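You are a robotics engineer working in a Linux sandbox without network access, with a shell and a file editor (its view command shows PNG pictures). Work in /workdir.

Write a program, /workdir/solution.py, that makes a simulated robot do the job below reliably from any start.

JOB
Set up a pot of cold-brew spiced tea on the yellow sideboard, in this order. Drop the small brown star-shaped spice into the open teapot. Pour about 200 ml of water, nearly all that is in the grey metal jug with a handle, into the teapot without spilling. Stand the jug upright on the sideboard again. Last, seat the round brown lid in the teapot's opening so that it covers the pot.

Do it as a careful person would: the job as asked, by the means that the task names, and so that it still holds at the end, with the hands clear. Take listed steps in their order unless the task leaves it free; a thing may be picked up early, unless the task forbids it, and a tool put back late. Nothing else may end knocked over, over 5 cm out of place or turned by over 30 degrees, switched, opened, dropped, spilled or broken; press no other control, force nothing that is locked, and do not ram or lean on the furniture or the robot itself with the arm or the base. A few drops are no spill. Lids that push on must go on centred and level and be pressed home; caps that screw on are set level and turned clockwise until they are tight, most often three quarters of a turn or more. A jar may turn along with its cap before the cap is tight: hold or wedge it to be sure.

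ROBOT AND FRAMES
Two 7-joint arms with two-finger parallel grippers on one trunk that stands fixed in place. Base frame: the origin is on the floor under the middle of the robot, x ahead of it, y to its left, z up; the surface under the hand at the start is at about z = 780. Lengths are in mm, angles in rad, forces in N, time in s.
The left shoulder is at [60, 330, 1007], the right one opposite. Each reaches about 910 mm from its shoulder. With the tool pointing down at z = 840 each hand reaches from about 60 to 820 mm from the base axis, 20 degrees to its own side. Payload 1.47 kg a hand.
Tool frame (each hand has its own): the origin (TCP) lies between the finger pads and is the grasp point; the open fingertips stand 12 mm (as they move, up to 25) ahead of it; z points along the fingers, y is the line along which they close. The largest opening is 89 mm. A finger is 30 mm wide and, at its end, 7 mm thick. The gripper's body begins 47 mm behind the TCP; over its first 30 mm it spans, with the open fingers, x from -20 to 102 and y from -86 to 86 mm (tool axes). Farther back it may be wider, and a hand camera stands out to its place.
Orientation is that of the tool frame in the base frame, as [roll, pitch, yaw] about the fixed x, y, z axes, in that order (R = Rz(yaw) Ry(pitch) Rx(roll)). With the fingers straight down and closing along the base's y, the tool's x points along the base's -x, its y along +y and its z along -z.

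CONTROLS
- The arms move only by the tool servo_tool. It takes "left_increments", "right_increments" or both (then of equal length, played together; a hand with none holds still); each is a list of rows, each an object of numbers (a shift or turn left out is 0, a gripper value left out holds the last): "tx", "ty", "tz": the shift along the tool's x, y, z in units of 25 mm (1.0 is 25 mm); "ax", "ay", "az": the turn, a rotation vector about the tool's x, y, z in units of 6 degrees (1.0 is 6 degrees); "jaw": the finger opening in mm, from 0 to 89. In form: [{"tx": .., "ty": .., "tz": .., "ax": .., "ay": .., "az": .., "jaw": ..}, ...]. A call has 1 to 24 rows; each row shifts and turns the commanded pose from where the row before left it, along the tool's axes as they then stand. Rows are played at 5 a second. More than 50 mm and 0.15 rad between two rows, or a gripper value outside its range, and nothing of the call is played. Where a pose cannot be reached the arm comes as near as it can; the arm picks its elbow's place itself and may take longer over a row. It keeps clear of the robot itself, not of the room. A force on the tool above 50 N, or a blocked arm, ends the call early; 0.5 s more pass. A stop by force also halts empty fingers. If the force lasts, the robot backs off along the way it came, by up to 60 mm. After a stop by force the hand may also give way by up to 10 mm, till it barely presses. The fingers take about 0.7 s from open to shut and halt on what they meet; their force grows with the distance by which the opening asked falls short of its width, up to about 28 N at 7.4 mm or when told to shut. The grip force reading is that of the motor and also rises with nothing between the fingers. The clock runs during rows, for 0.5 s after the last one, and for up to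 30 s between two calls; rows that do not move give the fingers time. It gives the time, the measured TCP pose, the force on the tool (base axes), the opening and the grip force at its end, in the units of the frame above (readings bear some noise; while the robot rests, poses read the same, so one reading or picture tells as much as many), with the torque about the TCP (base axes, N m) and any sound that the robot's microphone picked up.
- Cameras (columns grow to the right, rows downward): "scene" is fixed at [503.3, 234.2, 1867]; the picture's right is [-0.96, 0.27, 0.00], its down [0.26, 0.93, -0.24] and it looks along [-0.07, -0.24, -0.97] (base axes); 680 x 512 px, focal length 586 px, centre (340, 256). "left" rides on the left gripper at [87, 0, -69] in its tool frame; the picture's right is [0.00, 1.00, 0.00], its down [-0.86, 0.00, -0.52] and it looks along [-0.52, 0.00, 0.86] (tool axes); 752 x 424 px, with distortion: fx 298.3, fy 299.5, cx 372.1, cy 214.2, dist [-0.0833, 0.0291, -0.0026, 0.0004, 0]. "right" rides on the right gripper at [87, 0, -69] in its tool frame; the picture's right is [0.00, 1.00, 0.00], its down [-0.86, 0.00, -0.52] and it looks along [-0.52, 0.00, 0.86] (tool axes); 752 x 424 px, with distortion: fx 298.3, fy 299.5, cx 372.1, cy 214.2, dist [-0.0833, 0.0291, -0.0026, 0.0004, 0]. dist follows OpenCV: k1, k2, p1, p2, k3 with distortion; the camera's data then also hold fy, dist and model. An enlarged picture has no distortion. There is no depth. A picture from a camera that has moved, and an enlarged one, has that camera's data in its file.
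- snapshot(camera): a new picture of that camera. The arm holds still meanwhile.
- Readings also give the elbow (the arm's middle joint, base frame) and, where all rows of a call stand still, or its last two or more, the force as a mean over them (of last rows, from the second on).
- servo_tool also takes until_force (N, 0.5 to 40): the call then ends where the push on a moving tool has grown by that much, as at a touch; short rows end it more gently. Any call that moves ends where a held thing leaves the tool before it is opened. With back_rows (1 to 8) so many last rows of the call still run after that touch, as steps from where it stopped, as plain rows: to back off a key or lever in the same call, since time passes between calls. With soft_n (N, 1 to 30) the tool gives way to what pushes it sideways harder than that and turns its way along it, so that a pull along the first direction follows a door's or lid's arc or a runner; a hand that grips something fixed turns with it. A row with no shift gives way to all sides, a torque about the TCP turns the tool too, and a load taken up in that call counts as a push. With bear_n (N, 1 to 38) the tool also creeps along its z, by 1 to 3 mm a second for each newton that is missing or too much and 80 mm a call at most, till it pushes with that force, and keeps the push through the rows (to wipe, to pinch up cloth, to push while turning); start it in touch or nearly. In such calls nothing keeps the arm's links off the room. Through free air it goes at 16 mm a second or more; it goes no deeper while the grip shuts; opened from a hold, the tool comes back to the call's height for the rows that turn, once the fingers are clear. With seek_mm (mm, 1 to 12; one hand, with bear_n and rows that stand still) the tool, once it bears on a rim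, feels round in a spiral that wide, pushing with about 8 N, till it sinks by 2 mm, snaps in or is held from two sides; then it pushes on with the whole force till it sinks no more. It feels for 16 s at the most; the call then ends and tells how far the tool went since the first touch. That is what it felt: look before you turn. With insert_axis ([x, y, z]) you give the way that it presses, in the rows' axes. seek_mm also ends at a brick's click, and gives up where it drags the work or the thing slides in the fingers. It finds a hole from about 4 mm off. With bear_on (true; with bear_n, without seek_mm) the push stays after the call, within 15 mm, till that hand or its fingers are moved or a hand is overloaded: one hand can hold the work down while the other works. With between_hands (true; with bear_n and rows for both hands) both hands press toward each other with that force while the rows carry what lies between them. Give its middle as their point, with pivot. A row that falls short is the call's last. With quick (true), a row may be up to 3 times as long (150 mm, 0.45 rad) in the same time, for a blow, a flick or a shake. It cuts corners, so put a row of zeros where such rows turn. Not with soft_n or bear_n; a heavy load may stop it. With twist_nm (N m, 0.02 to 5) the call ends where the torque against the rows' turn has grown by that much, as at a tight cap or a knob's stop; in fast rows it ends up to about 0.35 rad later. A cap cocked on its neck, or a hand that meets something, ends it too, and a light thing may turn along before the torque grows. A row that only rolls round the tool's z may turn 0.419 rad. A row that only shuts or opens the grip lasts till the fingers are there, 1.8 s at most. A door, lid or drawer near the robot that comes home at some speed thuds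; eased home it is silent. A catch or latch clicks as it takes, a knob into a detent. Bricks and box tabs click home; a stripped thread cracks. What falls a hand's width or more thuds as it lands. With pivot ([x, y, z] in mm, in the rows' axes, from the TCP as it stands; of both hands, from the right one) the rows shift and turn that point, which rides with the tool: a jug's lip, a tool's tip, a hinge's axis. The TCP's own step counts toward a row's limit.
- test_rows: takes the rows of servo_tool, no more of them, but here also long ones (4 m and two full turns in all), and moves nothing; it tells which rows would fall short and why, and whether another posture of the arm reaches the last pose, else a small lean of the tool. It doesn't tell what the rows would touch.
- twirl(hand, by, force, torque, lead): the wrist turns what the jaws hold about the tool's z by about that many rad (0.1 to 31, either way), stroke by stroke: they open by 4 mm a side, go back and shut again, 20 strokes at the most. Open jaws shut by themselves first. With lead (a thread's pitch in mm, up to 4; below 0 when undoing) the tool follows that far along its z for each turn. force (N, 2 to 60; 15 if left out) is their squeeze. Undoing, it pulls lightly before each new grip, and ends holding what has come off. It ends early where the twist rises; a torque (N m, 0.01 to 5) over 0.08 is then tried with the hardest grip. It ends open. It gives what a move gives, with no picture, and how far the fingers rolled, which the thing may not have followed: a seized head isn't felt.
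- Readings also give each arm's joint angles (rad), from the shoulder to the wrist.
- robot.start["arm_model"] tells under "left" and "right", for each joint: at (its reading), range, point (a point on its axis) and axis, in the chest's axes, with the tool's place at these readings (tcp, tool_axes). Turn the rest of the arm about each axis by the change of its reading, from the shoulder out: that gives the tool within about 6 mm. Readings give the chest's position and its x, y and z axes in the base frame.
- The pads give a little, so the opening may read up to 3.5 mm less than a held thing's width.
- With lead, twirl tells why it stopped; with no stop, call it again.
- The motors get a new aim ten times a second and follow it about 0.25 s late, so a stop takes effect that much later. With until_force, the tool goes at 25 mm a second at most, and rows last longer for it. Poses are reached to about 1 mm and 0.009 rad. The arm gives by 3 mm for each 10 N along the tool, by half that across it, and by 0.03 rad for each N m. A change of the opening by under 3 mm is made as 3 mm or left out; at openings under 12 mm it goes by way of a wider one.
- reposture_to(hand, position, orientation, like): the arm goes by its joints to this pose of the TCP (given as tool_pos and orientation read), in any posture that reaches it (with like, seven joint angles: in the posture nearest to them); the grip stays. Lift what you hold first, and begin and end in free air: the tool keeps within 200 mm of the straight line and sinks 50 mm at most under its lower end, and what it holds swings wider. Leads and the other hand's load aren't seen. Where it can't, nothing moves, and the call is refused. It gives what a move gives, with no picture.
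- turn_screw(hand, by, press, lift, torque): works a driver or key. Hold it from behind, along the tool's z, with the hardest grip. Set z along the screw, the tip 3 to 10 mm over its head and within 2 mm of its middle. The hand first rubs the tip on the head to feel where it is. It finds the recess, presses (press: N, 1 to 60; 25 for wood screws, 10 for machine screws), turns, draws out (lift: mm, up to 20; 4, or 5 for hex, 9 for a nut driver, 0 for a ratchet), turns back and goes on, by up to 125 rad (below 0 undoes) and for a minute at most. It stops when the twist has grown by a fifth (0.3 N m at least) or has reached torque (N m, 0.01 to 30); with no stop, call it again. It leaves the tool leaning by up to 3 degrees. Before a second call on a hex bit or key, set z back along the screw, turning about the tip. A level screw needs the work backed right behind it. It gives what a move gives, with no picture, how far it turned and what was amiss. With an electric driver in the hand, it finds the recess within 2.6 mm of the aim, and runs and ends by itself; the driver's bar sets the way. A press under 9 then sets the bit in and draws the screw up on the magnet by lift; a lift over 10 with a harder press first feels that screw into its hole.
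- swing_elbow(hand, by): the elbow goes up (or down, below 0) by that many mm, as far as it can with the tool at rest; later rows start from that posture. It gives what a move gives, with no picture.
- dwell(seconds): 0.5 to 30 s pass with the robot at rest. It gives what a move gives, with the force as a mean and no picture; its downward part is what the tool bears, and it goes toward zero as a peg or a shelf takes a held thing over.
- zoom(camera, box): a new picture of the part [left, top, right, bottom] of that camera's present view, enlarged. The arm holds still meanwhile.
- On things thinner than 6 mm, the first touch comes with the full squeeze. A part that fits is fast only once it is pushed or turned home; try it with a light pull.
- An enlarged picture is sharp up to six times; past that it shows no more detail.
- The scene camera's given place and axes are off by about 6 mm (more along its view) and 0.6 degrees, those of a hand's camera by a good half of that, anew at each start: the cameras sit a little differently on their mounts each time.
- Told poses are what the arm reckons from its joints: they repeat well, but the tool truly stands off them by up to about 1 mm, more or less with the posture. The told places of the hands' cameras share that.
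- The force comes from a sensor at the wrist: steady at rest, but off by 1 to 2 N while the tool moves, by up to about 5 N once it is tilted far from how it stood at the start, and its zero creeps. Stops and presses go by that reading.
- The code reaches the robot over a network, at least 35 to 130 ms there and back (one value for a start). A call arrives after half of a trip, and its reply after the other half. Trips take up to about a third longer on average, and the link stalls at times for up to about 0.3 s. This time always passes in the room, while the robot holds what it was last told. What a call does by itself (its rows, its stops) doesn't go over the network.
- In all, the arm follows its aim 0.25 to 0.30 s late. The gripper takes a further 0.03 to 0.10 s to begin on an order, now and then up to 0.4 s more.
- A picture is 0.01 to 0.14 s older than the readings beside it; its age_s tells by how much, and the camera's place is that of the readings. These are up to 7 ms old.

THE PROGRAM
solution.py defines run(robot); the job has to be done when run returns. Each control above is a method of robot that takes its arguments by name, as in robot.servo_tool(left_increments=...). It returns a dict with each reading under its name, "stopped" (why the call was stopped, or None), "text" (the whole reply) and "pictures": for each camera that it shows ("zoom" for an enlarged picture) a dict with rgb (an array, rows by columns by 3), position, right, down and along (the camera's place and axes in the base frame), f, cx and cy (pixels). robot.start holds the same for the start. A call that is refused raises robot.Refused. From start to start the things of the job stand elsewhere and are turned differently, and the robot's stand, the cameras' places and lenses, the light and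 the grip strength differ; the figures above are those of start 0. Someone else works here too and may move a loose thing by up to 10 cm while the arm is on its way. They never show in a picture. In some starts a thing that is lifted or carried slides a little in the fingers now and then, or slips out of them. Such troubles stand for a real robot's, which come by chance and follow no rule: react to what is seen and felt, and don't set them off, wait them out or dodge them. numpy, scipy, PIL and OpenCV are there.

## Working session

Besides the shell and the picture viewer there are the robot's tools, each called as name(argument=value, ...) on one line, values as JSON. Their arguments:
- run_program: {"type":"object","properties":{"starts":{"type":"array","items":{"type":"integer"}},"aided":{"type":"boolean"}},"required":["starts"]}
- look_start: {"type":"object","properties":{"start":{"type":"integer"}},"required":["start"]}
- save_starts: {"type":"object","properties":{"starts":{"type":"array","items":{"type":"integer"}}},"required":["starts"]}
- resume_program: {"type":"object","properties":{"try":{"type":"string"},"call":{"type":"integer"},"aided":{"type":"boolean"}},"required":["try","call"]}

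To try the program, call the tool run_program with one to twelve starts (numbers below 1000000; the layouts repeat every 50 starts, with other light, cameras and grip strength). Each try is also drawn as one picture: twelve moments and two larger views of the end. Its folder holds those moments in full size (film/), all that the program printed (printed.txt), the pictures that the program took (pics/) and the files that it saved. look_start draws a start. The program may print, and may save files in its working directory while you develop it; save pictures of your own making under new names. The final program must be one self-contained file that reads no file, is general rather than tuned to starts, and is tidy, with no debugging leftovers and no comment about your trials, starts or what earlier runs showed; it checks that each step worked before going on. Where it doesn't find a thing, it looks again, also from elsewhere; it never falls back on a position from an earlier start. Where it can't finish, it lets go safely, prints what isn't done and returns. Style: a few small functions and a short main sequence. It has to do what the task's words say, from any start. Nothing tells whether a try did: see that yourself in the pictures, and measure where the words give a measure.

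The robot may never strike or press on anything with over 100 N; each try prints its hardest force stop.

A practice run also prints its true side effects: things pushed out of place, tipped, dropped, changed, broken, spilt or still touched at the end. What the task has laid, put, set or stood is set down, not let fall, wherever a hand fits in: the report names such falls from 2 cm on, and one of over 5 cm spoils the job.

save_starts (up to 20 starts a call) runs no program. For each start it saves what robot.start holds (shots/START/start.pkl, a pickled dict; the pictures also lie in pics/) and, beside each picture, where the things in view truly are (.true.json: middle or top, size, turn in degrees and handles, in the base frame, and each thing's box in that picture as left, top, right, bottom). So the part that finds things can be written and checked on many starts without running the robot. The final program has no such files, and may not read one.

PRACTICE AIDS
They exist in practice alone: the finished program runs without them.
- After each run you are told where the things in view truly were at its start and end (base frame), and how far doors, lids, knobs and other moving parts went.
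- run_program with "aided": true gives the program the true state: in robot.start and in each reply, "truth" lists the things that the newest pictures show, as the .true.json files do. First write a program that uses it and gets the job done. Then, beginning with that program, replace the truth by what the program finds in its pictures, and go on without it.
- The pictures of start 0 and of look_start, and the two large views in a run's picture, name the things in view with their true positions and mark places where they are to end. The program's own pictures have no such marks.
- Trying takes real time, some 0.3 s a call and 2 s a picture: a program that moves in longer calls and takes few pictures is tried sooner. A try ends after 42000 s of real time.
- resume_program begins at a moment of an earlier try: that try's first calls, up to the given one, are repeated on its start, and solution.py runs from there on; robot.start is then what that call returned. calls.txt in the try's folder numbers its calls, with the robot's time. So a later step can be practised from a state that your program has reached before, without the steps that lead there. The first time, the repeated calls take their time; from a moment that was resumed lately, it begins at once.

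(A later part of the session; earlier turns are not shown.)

run_program(starts=[71,72,73,74,75,76,77,78,79,62,67,50], aided=true)

```text
start 71: the program ran to its end; ended at 178 s after 111 calls; force stops 0; side effects: none; picture: runs/031_start71/film.png
truly, at the start (base frame, mm): star anise middle [288.0, 33.0, 784.0], turned 90.0 degrees; teapot middle [569.0, 82.0, 839.0], turned 105.0 degrees; pewter jug middle [313.0, -97.0, 850.0], turned -157.0 degrees; yellow sideboard top top [455.0, 355.0, 780.0], turned -90.0 degrees; teapot lid middle [391.0, 103.0, 800.0], turned -169.0 degrees; right buffet lamp middle [460.0, -320.0, 1180.0], turned 180.0 degrees; parsley plant middle [400.0, 380.0, 889.0], turned -90.0 degrees
truly, at the end (base frame, mm): teapot middle [569.0, 82.0, 839.0], turned 105.0 degrees; pewter jug middle [315.0, -95.0, 850.0], turned -161.0 degrees; yellow sideboard top top [455.0, 355.0, 780.0], turned -90.0 degrees; teapot lid middle [568.0, 86.0, 909.0], turned -143.0 degrees; right buffet lamp middle [460.0, -320.0, 1180.0], turned 180.0 degrees; parsley plant middle [400.0, 380.0, 889.0], turned -90.0 degrees; yellow sideboard ring drawer middle [361.0, -182.0, 664.0], slid to 0.0 (shut 0.0, open 323.0); fruit bowl middle [380.0, 600.0, 816.0], turned -90.0 degrees; yellow sideboard linen drawer middle [362.0, 355.0, 664.0], slid to 0.0 (shut 0.0, open 323.0)
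truly, parts that move: yellow sideboard linen drawer slides from 0 (shut) to 323 (open) mm: 0 at the start, 0 to 0 on the way, 0 at the end; yellow sideboard ring drawer slides from 0 (shut) to 323 (open) mm: 0 at the start, 0 to 0 on the way, 0 at the end
star left [ 0.   0.  67.5]
   [held] star [ 0.8 -0.1 19.3] tilt 20 turn [  0.1 -20.2] w 28.9 t 45.1
   [truth] star [ 516.  111. 1060.] -> [599.  90. 794.] yaw -2.0 22.0 tilt 0 t 58.3
heading -6 pinch [0.  0.  0.5] handle -157.0
   [held] jug [-19.8 -29.7  46.2] tilt 0 turn [-0.3  0. ] w 11.2 t 88.2
   [held] jug [-20.1 -29.6  47.1] tilt 1 turn [-0.1 -0.2] w 11.2 t 94.8
   [held] jug [-19.  -30.   46.2] tilt 59 turn [-59.6  -0.1] w 11.2 t 100.9
POURED [np.float64(1.8999999999999995)] slid -1.812103253224862
put back True [ 0.2  0.2 -0.9] [-0.4 -0.2 -1.9]
   [truth] jug [ 651.4   81.4 1069. ] -> [337.2 -87.3 921. ] yaw -86.0 -161.0 tilt 0 t 135.2
   [truth] star [599.  90. 794.] -> [603. 105. 813.] yaw 22.0 20.0 tilt 1 t 135.2
lid left [  0.    0.  -49.4]
   [held] lid [-2.4 -0.2 39.5] tilt 20 turn [  0. -20.] w 20.0 t 165.5
seat -0.10000000000002274 [-0.3 -0.1  0.8]
   [truth] lid [ 476.  130. 1033.] -> [568.  86. 899.] yaw -144.0 -143.0 tilt 0 t 175.1

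start 72: the program ran to its end; ended at 214 s after 140 calls; force stops 0; side effects: none; picture: runs/031_start72/film.png
truly, at the start (base frame, mm): star anise middle [334.0, 97.0, 784.0], turned 122.0 degrees; teapot middle [568.0, 99.0, 839.0], turned -82.0 degrees; pewter jug middle [456.0, -156.0, 850.0], turned 19.0 degrees; yellow sideboard top top [505.0, 305.0, 780.0], turned -90.0 degrees; teapot lid middle [310.0, 205.0, 800.0], turned -140.0 degrees; parsley plant middle [450.0, 330.0, 889.0], turned -90.0 degrees; right buffet lamp middle [510.0, -370.0, 1180.0], turned 180.0 degrees
truly, at the end (base frame, mm): teapot middle [568.0, 99.0, 839.0], turned -82.0 degrees; pewter jug middle [455.0, -171.0, 850.0], turned 26.0 degrees; yellow sideboard top top [505.0, 305.0, 780.0], turned -90.0 degrees; teapot lid middle [569.0, 95.0, 909.0], turned -134.0 degrees; parsley plant middle [450.0, 330.0, 889.0], turned -90.0 degrees; right buffet lamp middle [510.0, -370.0, 1180.0], turned 180.0 degrees; fruit bowl middle [430.0, 550.0, 816.0], turned -90.0 degrees; yellow sideboard ring drawer middle [411.0, -232.0, 664.0], slid to 0.0 (shut 0.0, open 323.0)
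truly, parts that move: yellow sideboard ring drawer slides from 0 (shut) to 323 (open) mm: 0 at the start, 0 to 0 on the way, 0 at the end
star left [  0.    0.  -55.4]
   [held] star [-0.  -0.5 19.1] tilt 20 turn [  0.1 -20.2] w 30.4 t 41.8
   [truth] star [ 516.  120. 1060.] -> [568. 125. 793.] yaw 139.0 -95.0 tilt 174 t 54.7
heading -10 pinch [ 0.   0.  41.5] handle 19.0
   [held] jug [ 18.8 -28.7  49. ] tilt 0 turn [-0.5  0.2] w 11.2 t 82.5
   [held] jug [ 16.6 -24.8  61.7] tilt 5 turn [-0.  -0.3] w 10.4 t 89.0
put back True [ 1.  -0.5 15.5] [-0.3  0.2 -5.2]
Trouble: the jug is not firmly in the fingers
   [truth] jug [ 403.5  131.1 1058. ] -> [ 435.1 -175.4  921. ] yaw 58.0 21.0 tilt 0 t 105.3
heading -10 pinch [ 0.   0.  43.5] handle 21.0
   [held] jug [ 19.9 -30.4  48.1] tilt 1 turn [-0.2 -0.1] w 11.2 t 125.9
   [held] jug [ 19.  -29.7  47.8] tilt 1 turn [-0.1 -0.3] w 11.2 t 132.4
   [held] jug [ 19.6 -31.4  47.4] tilt 58 turn [-59.1  -0.2] w 11.2 t 138.1
POURED [np.float64(1.7199999999999998)] slid -0.6279723237693347
put back True [-0.2 -0.2  6.1] [-0.2 -0.5 -3.3]
   [truth] jug [ 649.    78.9 1067. ] -> [ 433.9 -181.3  921. ] yaw 70.0 26.0 tilt 0 t 170.2
   [truth] star [568. 125. 793.] -> [567. 126. 813.] yaw -95.0 -99.0 tilt 179 t 170.2
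lid left [  0.    0.  -26.6]
   [held] lid [-3.9  0.4 39.1] tilt 20 turn [ -0.2 -19.9] w 19.6 t 200.6
seat -0.2999999999999545 [-0.1  0.   0.4]
   [truth] lid [ 474.  139. 1032.] -> [569.  95. 899.] yaw -137.0 -134.0 tilt 0 t 211.2

start 73: the program ran to its end; ended at 173 s after 112 calls; force stops 0; side effects: none; picture: runs/031_start73/film.png
truly, at the start (base frame, mm): star anise middle [340.0, -38.0, 784.0], turned -105.0 degrees; teapot middle [613.0, 98.0, 839.0], turned 171.0 degrees; pewter jug middle [436.0, -208.0, 850.0], turned -179.0 degrees; yellow sideboard top top [555.0, 255.0, 780.0], turned -90.0 degrees; teapot lid middle [357.0, 174.0, 800.0], turned 98.0 degrees; parsley plant middle [500.0, 280.0, 889.0], turned -90.0 degrees; right buffet lamp middle [560.0, -420.0, 1180.0], turned 180.0 degrees
truly, at the end (base frame, mm): teapot middle [613.0, 98.0, 839.0], turned 172.0 degrees; pewter jug middle [438.0, -208.0, 850.0], turned 178.0 degrees; yellow sideboard top top [555.0, 255.0, 780.0], turned -90.0 degrees; teapot lid middle [610.0, 99.0, 909.0], turned 147.0 degrees; parsley plant middle [500.0, 280.0, 889.0], turned -90.0 degrees; fruit bowl middle [480.0, 500.0, 816.0], turned -90.0 degrees; right buffet lamp middle [560.0, -420.0, 1180.0], turned 180.0 degrees; yellow sideboard ring drawer middle [461.0, -282.0, 664.0], slid to 0.0 (shut 0.0, open 323.0)
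truly, parts that move: yellow sideboard ring drawer slides from 0 (shut) to 323 (open) mm: 0 at the start, 0 to 0 on the way, 0 at the end
star right [ 0.   0.  46.2]
   [held] star [ 0.7 -0.3 18.8] tilt 20 turn [ -0.1 -19.8] w 30.4 t 37.3
   [truth] star [ 564.   63. 1060.] -> [597. 134. 796.] yaw -112.0 144.0 tilt 18 t 49.8
heading 18 pinch [  0.    0.  -21.5] handle -179.0
   [held] jug [-19.2 -29.9  47.9] tilt 0 turn [-0.6  0.1] w 11.2 t 77.0
   [held] jug [-18.8 -29.9  47.8] tilt 0 turn [-0.1 -0.1] w 11.2 t 85.9
   [held] jug [-19.9 -29.7  47.8] tilt 60 turn [-60.    0.3] w 11.2 t 92.2
POURED [np.float64(2.0200000000000005)] slid -0.15359551715378217
put back True [-0.4 -0.4  0.5] [-0.1  0.  -4.9]
   [truth] jug [ 689.   126.7 1069. ] -> [ 461.5 -208.8  921. ] yaw -62.0 178.0 tilt 0 t 129.0
   [truth] star [597. 134. 796.] -> [647.  80. 814.] yaw 144.0 49.0 tilt 1 t 129.0
lid left [  0.    0.  -72.7]
   [held] lid [-5.1 -0.1 39.2] tilt 20 turn [  0.2 -20.2] w 19.6 t 160.5
seat 0.39999999999997726 [0.4 1.7 0. ]
   [truth] lid [ 513.  139. 1032.] -> [610.  99. 899.] yaw 146.0 147.0 tilt 0 t 170.0

start 74: the program ran to its end; ended at 187 s after 111 calls; force stops 0; side effects: none; picture: runs/031_start74/film.png
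truly, at the start (base frame, mm): star anise middle [378.0, 225.0, 784.0], turned -69.0 degrees; teapot middle [573.0, 26.0, 839.0], turned -125.0 degrees; pewter jug middle [315.0, -63.0, 850.0], turned 146.0 degrees; yellow sideboard top top [505.0, 305.0, 780.0], turned -90.0 degrees; teapot lid middle [312.0, 333.0, 800.0], turned 176.0 degrees; parsley plant middle [450.0, 330.0, 889.0], turned -90.0 degrees; right buffet lamp middle [510.0, -370.0, 1180.0], turned 180.0 degrees
truly, at the end (base frame, mm): teapot middle [573.0, 26.0, 839.0], turned -125.0 degrees; pewter jug middle [320.0, -57.0, 850.0], turned 151.0 degrees; yellow sideboard top top [505.0, 305.0, 780.0], turned -90.0 degrees; teapot lid middle [568.0, 23.0, 909.0], turned -136.0 degrees; parsley plant middle [450.0, 330.0, 889.0], turned -90.0 degrees; right buffet lamp middle [510.0, -370.0, 1180.0], turned 180.0 degrees; fruit bowl middle [430.0, 550.0, 816.0], turned -90.0 degrees; yellow sideboard ring drawer middle [411.0, -232.0, 664.0], slid to 0.0 (shut 0.0, open 323.0)
truly, parts that move: yellow sideboard ring drawer slides from 0 (shut) to 323 (open) mm: 0 at the start, 0 to 0 on the way, 0 at the end; yellow sideboard linen drawer slides from 0 (shut) to 323 (open) mm: 0 at the start, 0 to 0 on the way, 0 at the end
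star left [  0.   16.  -93.3]
   [held] star [ 6.8  0.3 22.4] tilt 36 turn [ -0.1 -20.1] w 28.6 t 43.5
   [truth] star [ 528.   48. 1059.] -> [580.  19. 794.] yaw -3.0 -4.0 tilt 0 t 57.3
heading -10 pinch [  0.    0.  168.5] handle 146.0
   [held] jug [ 19.3 -30.   46.9] tilt 0 turn [-0.1  0.2] w 11.2 t 89.0
   [held] jug [ 20.2 -30.2  47.5] tilt 0 turn [-0.   0.1] w 11.2 t 95.9
   [held] jug [ 19.4 -29.7  51.8] tilt 60 turn [-59.4   0.2] w 11.2 t 101.6
POURED [np.float64(2.1799999999999997)] slid 3.8074751141780467
put back True [-0.1  1.2 12.9] [-0.3  0.2 -4.4]
   [truth] jug [ 657.     2.9 1066. ] -> [340.6 -68.4 921. ] yaw 70.0 151.0 tilt 0 t 134.8
   [truth] star [580.  19. 794.] -> [540.  50. 814.] yaw -4.0 -29.0 tilt 1 t 134.8
lid left [  0.    8.  135.7]
   [held] lid [-3.8  0.  39.9] tilt 22 turn [ -0. -20.] w 19.0 t 169.7
seat 1.6557109001348636 [ 0.3  0.2 -0.5]
   [truth] lid [ 482.   76. 1032.] -> [568.  23. 899.] yaw 15.0 -136.0 tilt 0 t 183.6

start 75: the program ran to its end; ended at 202 s after 130 calls; force stops 0; side effects: none; picture: runs/031_start75/film.png
truly, at the start (base frame, mm): star anise middle [263.0, 44.0, 784.0], turned -175.0 degrees; teapot middle [516.0, 10.0, 839.0], turned -161.0 degrees; pewter jug middle [236.0, -265.0, 850.0], turned -100.0 degrees; yellow sideboard top top [455.0, 255.0, 780.0], turned -90.0 degrees; teapot lid middle [238.0, 206.0, 800.0], turned 35.0 degrees; right buffet lamp pull chain middle [416.0, -420.0, 1247.0], slid to -0.0 (shut 0.0, open 18.0); parsley plant middle [400.0, 280.0, 889.0], turned -90.0 degrees; right buffet lamp middle [460.0, -420.0, 1180.0], turned 180.0 degrees
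truly, at the end (base frame, mm): teapot middle [516.0, 10.0, 839.0], turned -161.0 degrees; pewter jug middle [237.0, -262.0, 850.0], turned -103.0 degrees; yellow sideboard top top [455.0, 255.0, 780.0], turned -90.0 degrees; teapot lid middle [511.0, 7.0, 909.0], turned 43.0 degrees; parsley plant middle [400.0, 280.0, 889.0], turned -90.0 degrees; right buffet lamp middle [460.0, -420.0, 1180.0], turned 180.0 degrees; right buffet lamp pull chain middle [416.0, -420.0, 1247.0], slid to -0.0 (shut 0.0, open 18.0); fruit bowl middle [380.0, 500.0, 816.0], turned -90.0 degrees; yellow sideboard ring drawer middle [361.0, -282.0, 664.0], slid to 0.0 (shut 0.0, open 323.0)
truly, parts that move: right buffet lamp pull chain slides from 0 (shut) to 18 (open) mm: -0 at the start, -0 to -0 on the way, -0 at the end; yellow sideboard ring drawer slides from 0 (shut) to 323 (open) mm: 0 at the start, 0 to 0 on the way, 0 at the end; yellow sideboard linen drawer slides from 0 (shut) to 323 (open) mm: 0 at the start, 0 to 0 on the way, 0 at the end
star left [  0.    0.  -54.7]
   [held] star [-0.7 -1.3 20.3] tilt 20 turn [  0.2 -20. ] w 30.4 t 42.4
   [truth] star [ 465.   44. 1058.] -> [530. -12. 793.] yaw -154.0 -134.0 tilt 174 t 57.0
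heading -8 pinch [ 0.   0.  57.5] handle -100.0
   [held] jug [-19.2 -29.1  48.2] tilt 1 turn [-0.7  0.1] w 11.2 t 87.4
   [held] jug [-19.  -29.5  48.5] tilt 1 turn [-0.1 -0.4] w 11.2 t 93.8
   [held] jug [-19.6 -29.7  47.9] tilt 60 turn [-59.9   0.1] w 11.2 t 100.0
POURED [np.float64(1.8399999999999999)] slid -0.12422876020919205
put back True [-0.5 -0.1  0.7] [ 0.4 -0.6 -4.7]
   [truth] jug [ 595.8    0.5 1069. ] -> [ 242.3 -239.1  921. ] yaw -87.0 -103.0 tilt 0 t 133.3
   [truth] star [530. -12. 793.] -> [533. -15. 814.] yaw -134.0 -131.0 tilt 179 t 133.3
lid left [  0.    8.  -34.9]
Trouble: the lid is not in the fingers
   [truth] lid [238. 206. 790.] -> [249. 134. 790.] yaw 35.0 34.0 tilt 0 t 164.7
lid left [  0.    0.  -46.1]
   [held] lid [-2.8 -1.  39.2] tilt 20 turn [ -0.1 -19.9] w 19.6 t 189.4
seat -0.10000000000002274 [0.  0.2 0.6]
   [truth] lid [ 430.   69. 1033.] -> [511.   7. 899.] yaw 45.0 43.0 tilt 0 t 199.2

start 76: the program ran to its end; ended at 178 s after 110 calls; force stops 0; side effects: none; picture: runs/031_start76/film.png
truly, at the start (base frame, mm): star anise middle [338.0, -53.0, 784.0], turned 88.0 degrees; teapot middle [641.0, 6.0, 839.0], turned 68.0 degrees; pewter jug middle [302.0, -150.0, 850.0], turned -174.0 degrees; yellow sideboard top top [505.0, 255.0, 780.0], turned -90.0 degrees; teapot lid middle [460.0, 129.0, 800.0], turned 87.0 degrees; parsley plant middle [450.0, 280.0, 889.0], turned -90.0 degrees
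truly, at the end (base frame, mm): teapot middle [641.0, 6.0, 839.0], turned 68.0 degrees; pewter jug middle [306.0, -150.0, 850.0], turned -177.0 degrees; teapot lid middle [643.0, 9.0, 909.0], turned 101.0 degrees; parsley plant middle [450.0, 280.0, 889.0], turned -90.0 degrees; right buffet lamp middle [510.0, -420.0, 1180.0], turned 180.0 degrees; fruit bowl middle [430.0, 500.0, 816.0], turned -90.0 degrees; yellow sideboard ring drawer middle [411.0, -282.0, 664.0], slid to 0.0 (shut 0.0, open 323.0)
truly, parts that move: yellow sideboard ring drawer slides from 0 (shut) to 323 (open) mm: 0 at the start, 0 to 0 on the way, 0 at the end
star right [ 0.  24.  74.9]
   [held] star [10.7 -0.4 21.2] tilt 44 turn [  0.2 -19.6] w 30.4 t 41.3
   [truth] star [ 601.  -15. 1061.] -> [685.  28. 803.] yaw 48.0 127.0 tilt 127 t 54.4
heading -10 pinch [  0.    0.  -16.5] handle -174.0
   [held] jug [-19.1 -29.2  47.1] tilt 0 turn [-0.4 -0.1] w 11.2 t 85.2
   [held] jug [-19.4 -29.3  47.5] tilt 1 turn [-0.1 -0.6] w 11.2 t 92.5
   [held] jug [-19.5 -28.6  47. ] tilt 59 turn [-59.   0.] w 11.2 t 98.4
POURED [np.float64(1.9899999999999993)] slid -1.0074355924349234
put back True [ 1.1 -0.6 -0.1] [-0.4 -0.2 -3. ]
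   [truth] jug [ 725.6   -1.5 1069. ] -> [ 329.5 -148.8  921. ] yaw -89.0 -177.0 tilt 0 t 133.8
   [truth] star [685.  28. 803.] -> [631. -30. 814.] yaw 127.0 -49.0 tilt 179 t 133.8
lid left [  0.    0.  -41.7]
   [held] lid [-3.8 -0.5 40.2] tilt 20 turn [  0.  -19.8] w 19.6 t 163.9
seat 0.39999999999997726 [0.1 0.3 0.3]
   [truth] lid [ 552.   60. 1031.] -> [643.   9. 899.] yaw 99.0 101.0 tilt 0 t 174.6

start 77: the program ran to its end; ended at 204 s after 138 calls; force stops 0; side effects: pewter jug tipped; spilled 228 ml or g; something was spilt; picture: runs/031_start77/film.png
truly, at the start (base frame, mm): star anise middle [457.0, -44.0, 784.0], turned 80.0 degrees; teapot middle [627.0, -3.0, 839.0], turned 134.0 degrees; pewter jug middle [388.0, 77.0, 850.0], turned -179.0 degrees; yellow sideboard top top [505.0, 355.0, 780.0], turned -90.0 degrees; teapot lid middle [309.0, 214.0, 800.0], turned 122.0 degrees; right buffet lamp middle [510.0, -320.0, 1180.0], turned -180.0 degrees; parsley plant middle [450.0, 380.0, 889.0], turned -90.0 degrees
truly, at the end (base frame, mm): star anise middle [639.0, -20.0, 792.0], turned 72.0 degrees; teapot middle [627.0, -3.0, 839.0], turned 134.0 degrees; pewter jug middle [338.0, 193.0, 828.0], turned -143.0 degrees; teapot lid middle [282.0, 199.0, 800.0], turned 117.0 degrees; parsley plant middle [450.0, 380.0, 889.0], turned -90.0 degrees; right buffet lamp middle [510.0, -320.0, 1180.0], turned -180.0 degrees; yellow sideboard ring drawer middle [411.0, -182.0, 664.0], slid to 0.0 (shut 0.0, open 323.0); fruit bowl middle [430.0, 600.0, 816.0], turned -90.0 degrees
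truly, parts that move: yellow sideboard ring drawer slides from 0 (shut) to 323 (open) mm: 0 at the start, 0 to 0 on the way, 0 at the end; yellow sideboard linen drawer slides from 0 (shut) to 323 (open) mm: 0 at the start, 0 to 0 on the way, 0 at the end
star left [  0.    0.  -28.3]
   [held] star [ 0.2  0.3 18.8] tilt 22 turn [  0.1 -20.2] w 28.4 t 41.9
   [truth] star [ 574.   29. 1060.] -> [639. -20. 794.] yaw 79.0 72.0 tilt 0 t 55.9
heading -10 pinch [  0.    0.  203.5] handle -179.0
   [held] jug [ 19.5 -30.   48. ] tilt 0 turn [-0.3  0.1] w 11.2 t 87.9
   [stop] 89.6 stopped in row 6 (right hand): the held thing left the tool; the commanded pose is now the measured one
put back False [ -0.3  -0.1 -17.6] [-0.1 -0.2  0. ]
Trouble: stopped in row 6 (right hand): the held thing left the tool; the commanded pose is now the measured one
   [truth] jug [414.4  79.  941. ] -> [356.8 207.1 899. ] yaw -175.0 -143.0 tilt 94 t 104.7
   [truth] lid [309. 214. 790.] -> [282. 199. 790.] yaw 122.0 117.0 tilt 0 t 104.7
Trouble: not found: jug
Trouble: not found: jug
Trouble: not found: jug
Not done: pouring the water and standing the jug up again; seating the lid

start 78: the program ran to its end; ended at 301 s after 208 calls; force stops 0; side effects: none; picture: runs/031_start78/film.png
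truly, at the start (base frame, mm): star anise middle [303.0, -90.0, 784.0], turned 106.0 degrees; teapot middle [593.0, 107.0, 839.0], turned 79.0 degrees; pewter jug middle [491.0, -107.0, 850.0], turned 168.0 degrees; yellow sideboard top top [505.0, 355.0, 780.0], turned -90.0 degrees; teapot lid middle [320.0, 213.0, 800.0], turned -104.0 degrees; parsley plant middle [450.0, 380.0, 889.0], turned -90.0 degrees; right buffet lamp middle [510.0, -320.0, 1180.0], turned 180.0 degrees
truly, at the end (base frame, mm): teapot middle [593.0, 107.0, 839.0], turned 79.0 degrees; pewter jug middle [488.0, -122.0, 850.0], turned 164.0 degrees; yellow sideboard top top [505.0, 355.0, 780.0], turned -90.0 degrees; teapot lid middle [594.0, 111.0, 909.0], turned -89.0 degrees; parsley plant middle [450.0, 380.0, 889.0], turned -90.0 degrees; right buffet lamp middle [510.0, -320.0, 1180.0], turned 180.0 degrees; yellow sideboard ring drawer middle [411.0, -182.0, 664.0], slid to 0.0 (shut 0.0, open 323.0); fruit bowl middle [430.0, 600.0, 816.0], turned -90.0 degrees
truly, parts that move: yellow sideboard ring drawer slides from 0 (shut) to 323 (open) mm: 0 at the start, 0 to 0 on the way, 0 at the end; yellow sideboard linen drawer slides from 0 (shut) to 323 (open) mm: 0 at the start, 0 to 0 on the way, 0 at the end
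star right [ 0.   0.  44.7]
Trouble: the spice slipped out
   [truth] star [303. -90. 786.] -> [ 339. -100.  785.] yaw 106.0 77.0 tilt 174 t 42.6
star right [  0.    0.  144.5]
   [stop] 69.4 stopped in row 1 (right hand): the held thing left the tool; the commanded pose is now the measured one
   [stop] 71.5 stopped in row 3 (right hand): the held thing left the tool; the commanded pose is now the measured one
Trouble: stopped in row 3 (right hand): the held thing left the tool; the commanded pose is now the measured one
star right [  0.    0.  144.5]
   [stop] 104.9 stopped in row 3 (right hand): the held thing left the tool; the commanded pose is now the measured one
Trouble: stopped in row 3 (right hand): the held thing left the tool; the commanded pose is now the measured one
star right [  0.    0.  144.4]
   [held] star [ 1.1  0.3 19.2] tilt 159 turn [ -0.1 -20.1] w 28.7 t 142.0
   [truth] star [ 550.   74. 1060.] -> [593. 107. 793.] yaw -31.0 -25.0 tilt 174 t 154.8
heading -10 pinch [  0.    0.  -34.5] handle 168.0
   [held] jug [-19.3 -30.3  47.4] tilt 1 turn [-0.1 -0.1] w 11.3 t 183.9
   [held] jug [-19.2 -30.4  48. ] tilt 1 turn [-0.1 -0.2] w 11.3 t 191.6
   [held] jug [-18.5 -27.6  56.4] tilt 62 turn [-59.4   0.1] w 10.7 t 197.2
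POURED [np.float64(2.380000000000001)] slid 8.354063989866113
put back True [-0.8 -1.1 23.9] [ 0.   0.1 -3.9]
   [truth] jug [ 685.    98.5 1065. ] -> [ 510.6 -128.5  921. ] yaw -90.0 164.0 tilt 0 t 232.0
   [truth] star [593. 107. 793.] -> [601.  86. 815.] yaw -25.0 -32.0 tilt 179 t 232.0
lid left [  0.    0.  -24.2]
Trouble: the lid is not in the fingers
   [truth] lid [320. 213. 790.] -> [311. 115. 790.] yaw -104.0 -107.0 tilt 0 t 263.8
lid left [  0.    0.  -40.6]
   [held] lid [-3.9 -0.1 38.9] tilt 20 turn [  0.  -20.1] w 19.7 t 287.4
seat -0.2999999999999545 [-0.8 -0.1  0.5]
   [truth] lid [ 498.  150. 1033.] -> [594. 111. 899.] yaw -90.0 -89.0 tilt 0 t 298.1

start 79: the program ran to its end; ended at 174 s after 110 calls; force stops 0; side effects: none; picture: runs/031_start79/film.png
truly, at the start (base frame, mm): star anise middle [394.0, 222.0, 784.0], turned -72.0 degrees; teapot middle [559.0, 26.0, 839.0], turned 85.0 degrees; pewter jug middle [341.0, -149.0, 850.0], turned 34.0 degrees; yellow sideboard top top [455.0, 305.0, 780.0], turned -90.0 degrees; teapot lid middle [313.0, 12.0, 800.0], turned 139.0 degrees; parsley plant middle [400.0, 330.0, 889.0], turned -90.0 degrees; right buffet lamp middle [460.0, -370.0, 1180.0], turned -180.0 degrees
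truly, at the end (base frame, mm): teapot middle [559.0, 26.0, 839.0], turned 85.0 degrees; pewter jug middle [339.0, -151.0, 850.0], turned 37.0 degrees; yellow sideboard top top [455.0, 305.0, 780.0], turned -90.0 degrees; teapot lid middle [559.0, 29.0, 909.0], turned 121.0 degrees; parsley plant middle [400.0, 330.0, 889.0], turned -90.0 degrees; right buffet lamp middle [460.0, -370.0, 1180.0], turned -180.0 degrees; fruit bowl middle [380.0, 550.0, 816.0], turned -90.0 degrees; yellow sideboard linen drawer middle [362.0, 305.0, 664.0], slid to 0.0 (shut 0.0, open 323.0)
truly, parts that move: yellow sideboard linen drawer slides from 0 (shut) to 323 (open) mm: 0 at the start, 0 to 0 on the way, 0 at the end; yellow sideboard ring drawer slides from 0 (shut) to 323 (open) mm: 0 at the start, 0 to 0 on the way, 0 at the end
star left [  0.   24.  -92.9]
   [held] star [ 9.8  0.7 21.3] tilt 43 turn [  0.1 -19.8] w 28.4 t 42.8
   [truth] star [ 518.   54. 1061.] -> [563.   4. 794.] yaw -3.0 -23.0 tilt 0 t 56.1
heading -9 pinch [ 0.   0.  56.5] handle 34.0
   [held] jug [ 20.  -29.5  47.5] tilt 0 turn [ 0.1 -0.2] w 11.2 t 86.1
   [held] jug [ 19.  -29.2  47.6] tilt 0 turn [ 0.  -0.4] w 11.2 t 91.9
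   [held] jug [ 18.9 -28.5  47.7] tilt 59 turn [-59.4   0.5] w 11.2 t 97.7
POURED [np.float64(2.2300000000000004)] slid -0.34431612665413525
put back True [-0.2 -0.5 -0.3] [ 0.1  0.8 -3. ]
   [truth] jug [ 643.3   11.8 1070. ] -> [ 320.2 -165.1  921. ] yaw 71.0 37.0 tilt 0 t 132.0
   [truth] star [563.   4. 794.] -> [586.  62. 814.] yaw -23.0 -108.0 tilt 1 t 132.0
lid right [ 0.   0.  53.5]
   [held] lid [-3.5  0.6 39.6] tilt 20 turn [  0.1 -19.8] w 19.6 t 162.0
seat 0.20000000000004547 [0.3 0.6 0.3]
   [truth] lid [ 476.  -31. 1032.] -> [559.  29. 899.] yaw 122.0 121.0 tilt 0 t 171.7

start 62: the program ran to its end; ended at 239 s after 160 calls; force stops 0; side effects: none; picture: runs/031_start62/film.png
truly, at the start (base frame, mm): star anise middle [339.0, -101.0, 784.0], turned 118.0 degrees; teapot middle [623.0, 34.0, 839.0], turned 14.0 degrees; pewter jug middle [539.0, -193.0, 850.0], turned 8.0 degrees; yellow sideboard top top [555.0, 255.0, 780.0], turned -90.0 degrees; teapot lid middle [337.0, 142.0, 800.0], turned 17.0 degrees; right buffet lamp middle [560.0, -420.0, 1180.0], turned 180.0 degrees; parsley plant middle [500.0, 280.0, 889.0], turned -90.0 degrees
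truly, at the end (base frame, mm): teapot middle [623.0, 34.0, 839.0], turned 14.0 degrees; pewter jug middle [539.0, -215.0, 850.0], turned 16.0 degrees; yellow sideboard top top [555.0, 255.0, 780.0], turned -90.0 degrees; teapot lid middle [627.0, 35.0, 909.0], turned 25.0 degrees; parsley plant middle [500.0, 280.0, 889.0], turned -90.0 degrees; fruit bowl middle [480.0, 500.0, 816.0], turned -90.0 degrees; right buffet lamp middle [560.0, -420.0, 1180.0], turned 180.0 degrees; yellow sideboard ring drawer middle [461.0, -282.0, 664.0], slid to 0.0 (shut 0.0, open 323.0)
truly, parts that move: yellow sideboard ring drawer slides from 0 (shut) to 323 (open) mm: 0 at the start, 0 to 0 on the way, 0 at the end; yellow sideboard linen drawer slides from 0 (shut) to 323 (open) mm: 0 at the start, 0 to 0 on the way, 0 at the end
star right [ 0.   0.  39.4]
   [held] star [ 1.  -0.1 20.9] tilt 20 turn [  0.2 -19.8] w 30.4 t 39.1
   [truth] star [ 579.    4. 1059.] -> [631.  61. 793.] yaw 111.0 -122.0 tilt 174 t 51.2
heading -7 pinch [ 0.   0.  30.5] handle 8.0
   [held] jug [ 19.2 -29.9  48.1] tilt 0 turn [-0.4 -0.1] w 11.2 t 80.5
   [held] jug [ 17.6 -23.2  65.9] tilt 8 turn [-0.1 -0.4] w 9.9 t 86.5
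put back True [ 0.5 -0.  21.5] [ 0.4 -0.2 -6.7]
Trouble: the jug is not firmly in the fingers
   [truth] jug [ 464.1   62.7 1056. ] -> [ 516.2 -211.7  921. ] yaw 65.0 14.0 tilt 0 t 102.6
heading -7 pinch [ 0.   0.  36.5] handle 14.0
   [held] jug [ 19.  -29.1  47.9] tilt 1 turn [ 0.3 -0.5] w 11.2 t 123.5
   [held] jug [ 19.3 -27.9  54. ] tilt 2 turn [-0.2 -0.2] w 11.2 t 129.8
   [held] jug [ 19.6 -28.2  53.1] tilt 61 turn [-59.2   0. ] w 11.2 t 135.3
POURED [np.float64(1.8799999999999994)] slid 5.112412533890797
put back True [ 1.3 -0.6 13.7] [ 0.8 -0.9 -2.8]
   [truth] jug [ 708.7   20.7 1069. ] -> [ 516.4 -221.5  921. ] yaw 72.0 16.0 tilt 0 t 166.4
   [truth] star [631.  61. 793.] -> [630.  66. 814.] yaw -122.0 -127.0 tilt 179 t 166.4
lid left [  0.    0.  -34.2]
Trouble: the lid is not in the fingers
   [truth] lid [337. 142. 790.] -> [358.  65. 790.] yaw 17.0 17.0 tilt 0 t 200.8
lid left [  0.    0.  -41.7]
   [held] lid [-4.2  0.2 39.6] tilt 20 turn [ -0.  -20.1] w 20.0 t 225.8
seat -0.20000000000004547 [-0.1  0.   0.3]
   [truth] lid [ 535.   83. 1032.] -> [627.  35. 899.] yaw 33.0 25.0 tilt 0 t 235.8

start 67: the program ran to its end; ended at 207 s after 134 calls; force stops 0; side effects: none; picture: runs/031_start67/film.png
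truly, at the start (base frame, mm): star anise middle [394.0, 182.0, 784.0], turned -12.0 degrees; teapot middle [496.0, -73.0, 839.0], turned -90.0 degrees; pewter jug middle [270.0, -138.0, 850.0], turned -82.0 degrees; yellow sideboard top top [455.0, 255.0, 780.0], turned -90.0 degrees; teapot lid middle [246.0, 118.0, 800.0], turned -16.0 degrees; parsley plant middle [400.0, 280.0, 889.0], turned -90.0 degrees; right buffet lamp middle [460.0, -420.0, 1180.0], turned -180.0 degrees
truly, at the end (base frame, mm): star anise middle [496.0, -107.0, 813.0], turned 130.0 degrees; teapot middle [496.0, -73.0, 839.0], turned -89.0 degrees; pewter jug middle [284.0, -133.0, 850.0], turned -76.0 degrees; yellow sideboard top top [455.0, 255.0, 780.0], turned -90.0 degrees; teapot lid middle [497.0, -78.0, 909.0], turned -44.0 degrees; parsley plant middle [400.0, 280.0, 889.0], turned -90.0 degrees; right buffet lamp middle [460.0, -420.0, 1180.0], turned -180.0 degrees; fruit bowl middle [380.0, 500.0, 816.0], turned -90.0 degrees
star left [  0.   24.  -98.9]
Trouble: stopped (left hand): the held thing left the tool; the commanded pose is now the measured one
   [truth] star [394. 182. 786.] -> [302. 141. 785.] yaw -12.0 -147.0 tilt 174 t 48.7
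star left [ 0.  0. 22.]
   [truth] lid [246. 118. 790.] -> [248.  78. 790.] yaw -16.0 -13.0 tilt 0 t 63.1
   [truth] lid [248.  78. 790.] -> [251.  29. 790.] yaw -13.0 -10.0 tilt 0 t 80.2
   [held] star [ 0.5 -1.2 19.5] tilt 164 turn [  0.1 -19.8] w 30.5 t 80.2
   [truth] star [ 455.  -37. 1059.] -> [ 495. -105.  793.] yaw 149.0 128.0 tilt 174 t 92.9
heading -10 pinch [ 0.   0.  75.5] handle -82.0
   [held] jug [-19.4 -29.2  48.1] tilt 0 turn [-0.2  0. ] w 11.1 t 123.6
   [held] jug [-19.2 -28.1  53.2] tilt 1 turn [0.2 0.2] w 10.8 t 128.2
   [held] jug [-18.8 -28.6  52.5] tilt 61 turn [-59.5  -0.1] w 11.1 t 134.0
POURED [np.float64(1.8400000000000003)] slid 4.517392132813669
put back True [-0.4 -0.1 20.2] [ 0.2  0.3 -4.4]
   [truth] jug [ 579.6  -86.5 1070. ] -> [ 278.3 -110.2  921. ] yaw -89.0 -76.0 tilt 0 t 164.3
   [truth] star [ 495. -105.  793.] -> [ 493. -107.  815.] yaw 128.0 130.0 tilt 179 t 164.3
lid right [ 0.  0. 62.]
   [held] lid [-3.5  0.3 39.4] tilt 20 turn [ -0.3 -19.9] w 19.2 t 194.4
seat -0.20000000000004547 [ 0.2 -0.1  0.4]
   [truth] lid [ 407. -129. 1032.] -> [497. -78. 899.] yaw -43.0 -44.0 tilt 0 t 204.2

start 50: the program ran to its end; ended at 198 s after 130 calls; force stops 0; side effects: none; picture: runs/031_start50/film.png
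truly, at the start (base frame, mm): star anise middle [292.0, -200.0, 784.0], turned 127.0 degrees; teapot middle [615.0, 21.0, 839.0], turned -36.0 degrees; pewter jug middle [346.0, -83.0, 850.0], turned -85.0 degrees; yellow sideboard top top [505.0, 305.0, 780.0], turned -90.0 degrees; teapot lid middle [385.0, 136.0, 800.0], turned -70.0 degrees; parsley plant middle [450.0, 330.0, 889.0], turned -90.0 degrees; right buffet lamp middle [510.0, -370.0, 1180.0], turned 180.0 degrees
truly, at the end (base frame, mm): teapot middle [615.0, 21.0, 839.0], turned -36.0 degrees; pewter jug middle [346.0, -80.0, 850.0], turned -89.0 degrees; yellow sideboard top top [505.0, 305.0, 780.0], turned -90.0 degrees; teapot lid middle [618.0, 18.0, 909.0], turned -49.0 degrees; parsley plant middle [450.0, 330.0, 889.0], turned -90.0 degrees; right buffet lamp middle [510.0, -370.0, 1180.0], turned 180.0 degrees; fruit bowl middle [430.0, 550.0, 816.0], turned -90.0 degrees; yellow sideboard ring drawer middle [411.0, -232.0, 664.0], slid to 0.0 (shut 0.0, open 323.0)
truly, parts that move: yellow sideboard ring drawer slides from 0 (shut) to 323 (open) mm: 0 at the start, 0 to 0 on the way, 0 at the end
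star right [  0.    8.  179.3]
   [held] star [ 4.2 -1.  20.3] tilt 28 turn [ -0.1 -19.8] w 31.1 t 40.8
   [truth] star [ 572.   -9. 1060.] -> [634.   1. 793.] yaw -24.0 62.0 tilt 174 t 53.6
heading -8 pinch [ 0.   0.  72.5] handle -85.0
   [held] jug [-19.3 -30.3  48.5] tilt 0 turn [-0.1  0. ] w 11.2 t 82.6
   [held] jug [-19.4 -30.   48.6] tilt 0 turn [ 0.2 -0.1] w 11.2 t 87.2
   [held] jug [-18.4 -30.3  47.4] tilt 59 turn [-59.3   0.3] w 11.2 t 92.7
POURED [np.float64(1.8100000000000005)] slid -0.6151896288772463
put back True [0.1 0.3 0.7] [ 0.6 -0.4 -2.5]
   [truth] jug [ 701.2   11.5 1067. ] -> [345.6 -56.5 921. ] yaw -88.0 -89.0 tilt 0 t 123.7
   [truth] star [634.   1. 793.] -> [614.   8. 793.] yaw 62.0 0.0 tilt 174 t 123.7
lid left [  0.    0.  -45.8]
Trouble: the lid is not in the fingers
   [truth] lid [385. 136. 790.] -> [409.  81. 790.] yaw -70.0 -71.0 tilt 0 t 158.1
lid left [  0.    0.  -50.5]
   [held] lid [-3.6 -0.6 40.2] tilt 20 turn [ -0.1 -19.9] w 19.6 t 183.5
seat 0.5 [ 0.2 -0.4  0.2]
   [truth] lid [ 528.   70. 1032.] -> [618.  18. 899.] yaw -51.0 -49.0 tilt 0 t 193.9
   [truth] star [614.   8. 793.] -> [614.   8. 814.] yaw 0.0 0.0 tilt 179 t 193.9
```

```bash
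cd /workdir; ls; ls dev; cat dev/motion.py
```

```text
dev
dev_old1
pics
runs
shots
solution.py
start0
aided.py
armview.py
data.py
hooks.py
kin.py
lib0.py
lk.py
mock.py
mockmany.py
mont.py
motion.py
ortho.py
pourtest.py
replay.py
steps.py
"""Sets up cold-brew tea: spice into the teapot, water after it, jug back on the sideboard, lid on the pot."""
from functools import partial

import cv2
import numpy as np
from scipy.spatial.transform import Rotation

UP = np.array([0.0, 0.0, 1.0])
# Height at which each thing is seen: the spice's top, the lid's edge, the rims, the leaves, the lamp's foot.
LEVEL = dict(star=786, lid=790, teapot=899, jug=921, plant=950, lamp=790)
# Each thing as upright cylinders: (distance along its handle, radius, top).
BULK = dict(star=[], lid=[(0, 43, 820)], plant=[(0, 72, 1000)], lamp=[(0, 68, 830), (0, 50, 1600)],
            jug=[(0, 50, 921), (62, 12, 902), (85, 12, 895)],
            teapot=[(0, 70, 885), (0, 45, 899)] + [(out, 18, 899) for out in (-115, -88, 88, 115)])
# The hand as balls in the tool frame: (x, y, z, radius).
HAND = np.array([[0, 22, 12, 14], [0, -22, 12, 14], [0, 38, -25, 16], [0, -38, -25, 16], [0, 52, -68, 20],
                 [0, -52, -68, 20], [0, 15, -90, 38], [0, -15, -90, 38], [-40, 0, -110, 20], [50, 0, -95, 22],
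                 [85, 0, -85, 24], [0, 0, -150, 40], [0, 0, -200, 40], [0, 0, -260, 55]], float)
LOOKOUTS = [(370, 150), (370, -150), (470, 40), (290, -60), (290, 270), (430, -100)]
JUG_CARRY = 1048


class Trouble(Exception):
    """A step did not go as it should."""


def require(condition, complaint):
    if not condition:
        raise Trouble(complaint)


def toward(degrees):
    return np.array([np.cos(np.radians(degrees)), np.sin(np.radians(degrees)), 0.0])


def wrap(degrees):
    return (degrees + 180) % 360 - 180


def at_height(place, z):
    return np.array([place[0], place[1], z])


def axes(turn):
    """The tool's axes for a turn: (roll, pitch, yaw) in degrees, counted from fingers down and camera ahead."""
    return Rotation.from_euler("xyz", np.add(turn, [180, 0, 0]), degrees=True).as_matrix()


class Hand:
    """One arm. The left one travels above the plant; the right one travels lower, under the lamp's shade."""

    def __init__(self, robot, name):
        self.robot, self.name, self.state = robot, name, robot.start
        self.side, self.high, rest = (1, 1060, 0) if name == "left" else (-1, 1000, 35)
        self.shoulder = np.add(robot.start["chest position"], robot.start["arm_model"][name]["point"][0])
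        self.home = at_height(self.shoulder + 200 * toward(rest), self.high + 40), (0, -30, rest)

    def read(self, what):
        return np.array(self.state[f"{self.name}_{what}"])

    def bearing(self, place):
        return np.degrees(np.arctan2(place[1] - self.shoulder[1], place[0] - self.shoulder[0]))

    def slack(self, place, turn):
        """How far this pose is from stretching or folding the arm fully."""
        ahead = axes(turn)[:, 2]
        wrist = place - 247 * ahead - self.shoulder
        span = np.hypot(wrist @ ahead, np.linalg.norm(np.cross(wrist, ahead)) - 76)
        return min(649 - span, span - 140)

    def pose(self):
        place = self.read("tool_pos")
        roll, pitch, yaw = np.degrees(self.read("orientation"))
        wound = self.bearing(place) + self.side * np.degrees(self.read("joint angles")[6])
        return place, np.array([wrap(roll - 180), pitch, wound + wrap(yaw - wound)])

    def rows(self, poses, step, swing=7):
        place, turn = self.pose()
        rows = []
        for goal, goal_turn in poses:
            count = int(max(np.linalg.norm(goal - place) / step, np.linalg.norm(goal_turn - turn) / swing)) + 1
            shift, twist = (goal - place) / count, (goal_turn - turn) / count
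            for _ in range(count):
                spin = Rotation.from_matrix(axes(turn).T @ axes(turn + twist)).as_rotvec(degrees=True)
                row = np.r_[shift @ axes(turn) / 25, spin / 6].tolist()
                rows.append(dict(zip(("tx", "ty", "tz", "ax", "ay", "az"), row)))
                place, turn = place + shift, turn + twist
        return rows

    def play(self, rows, **guard):
        for first in range(0, len(rows), 24):
            self.state = self.robot.servo_tool(**{f"{self.name}_increments": rows[first:first + 24]}, **guard)
            if self.state["stopped"]:
                break
        return self.state["stopped"]

    def arrived(self, place):
        require(not self.state["stopped"], self.state["stopped"])
        require(np.linalg.norm(self.pose()[0] - place) < 8, f"the {self.name} hand fell short")

    def follow(self, poses, step=25, swing=5):
        self.play(self.rows(poses, step, swing))
        self.arrived(poses[-1][0])

    def go(self, place, turn, **pace):
        self.follow([(place, turn)], **pace)

    def travel(self, place, turn):
        """Goes by the joints, so that the elbow ends up straight above the line from shoulder to hand."""
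        bearing = self.bearing(place)
        like = np.radians([-self.side * bearing, -20, 0, 110, 0, 80, self.side * (turn[2] - bearing)])
        try:
            self.state = self.robot.reposture_to(hand=self.name, position=place.tolist(), like=like.tolist(),
                                                 orientation=np.radians(wrap(np.add(turn, [180, 0, 0]))).tolist())
        except self.robot.Refused:
            self.go(place, turn)
        self.arrived(place)

    def rise(self, z, **pace):
        place, turn = self.pose()
        self.go(at_height(place, z), turn, **pace)

    def lower(self, z, step, force=5):
        """Goes straight down, and tells whether the hand touched something on the way."""
        place, turn = self.pose()
        return bool(self.play(self.rows([(at_height(place, z), turn)], step), until_force=force))

    def park(self):
        place, turn = self.pose()
        if place[2] < self.high - 10:
            self.play(self.rows([(at_height(place, self.high), turn)], 30))
        if np.linalg.norm(place - self.home[0]) > 10:
            self.travel(*self.home)

    def jaw(self, opening):
        self.play([{"jaw": float(opening)}])
        return self.width()

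    def width(self):
        return float(self.read("grip_width"))

    def weigh(self, seconds):
        self.state = self.robot.dwell(seconds=seconds)
        return -self.read("mean force")[2]

    def look(self):
        return self.robot.snapshot(camera=self.name)["pictures"][self.name]
```

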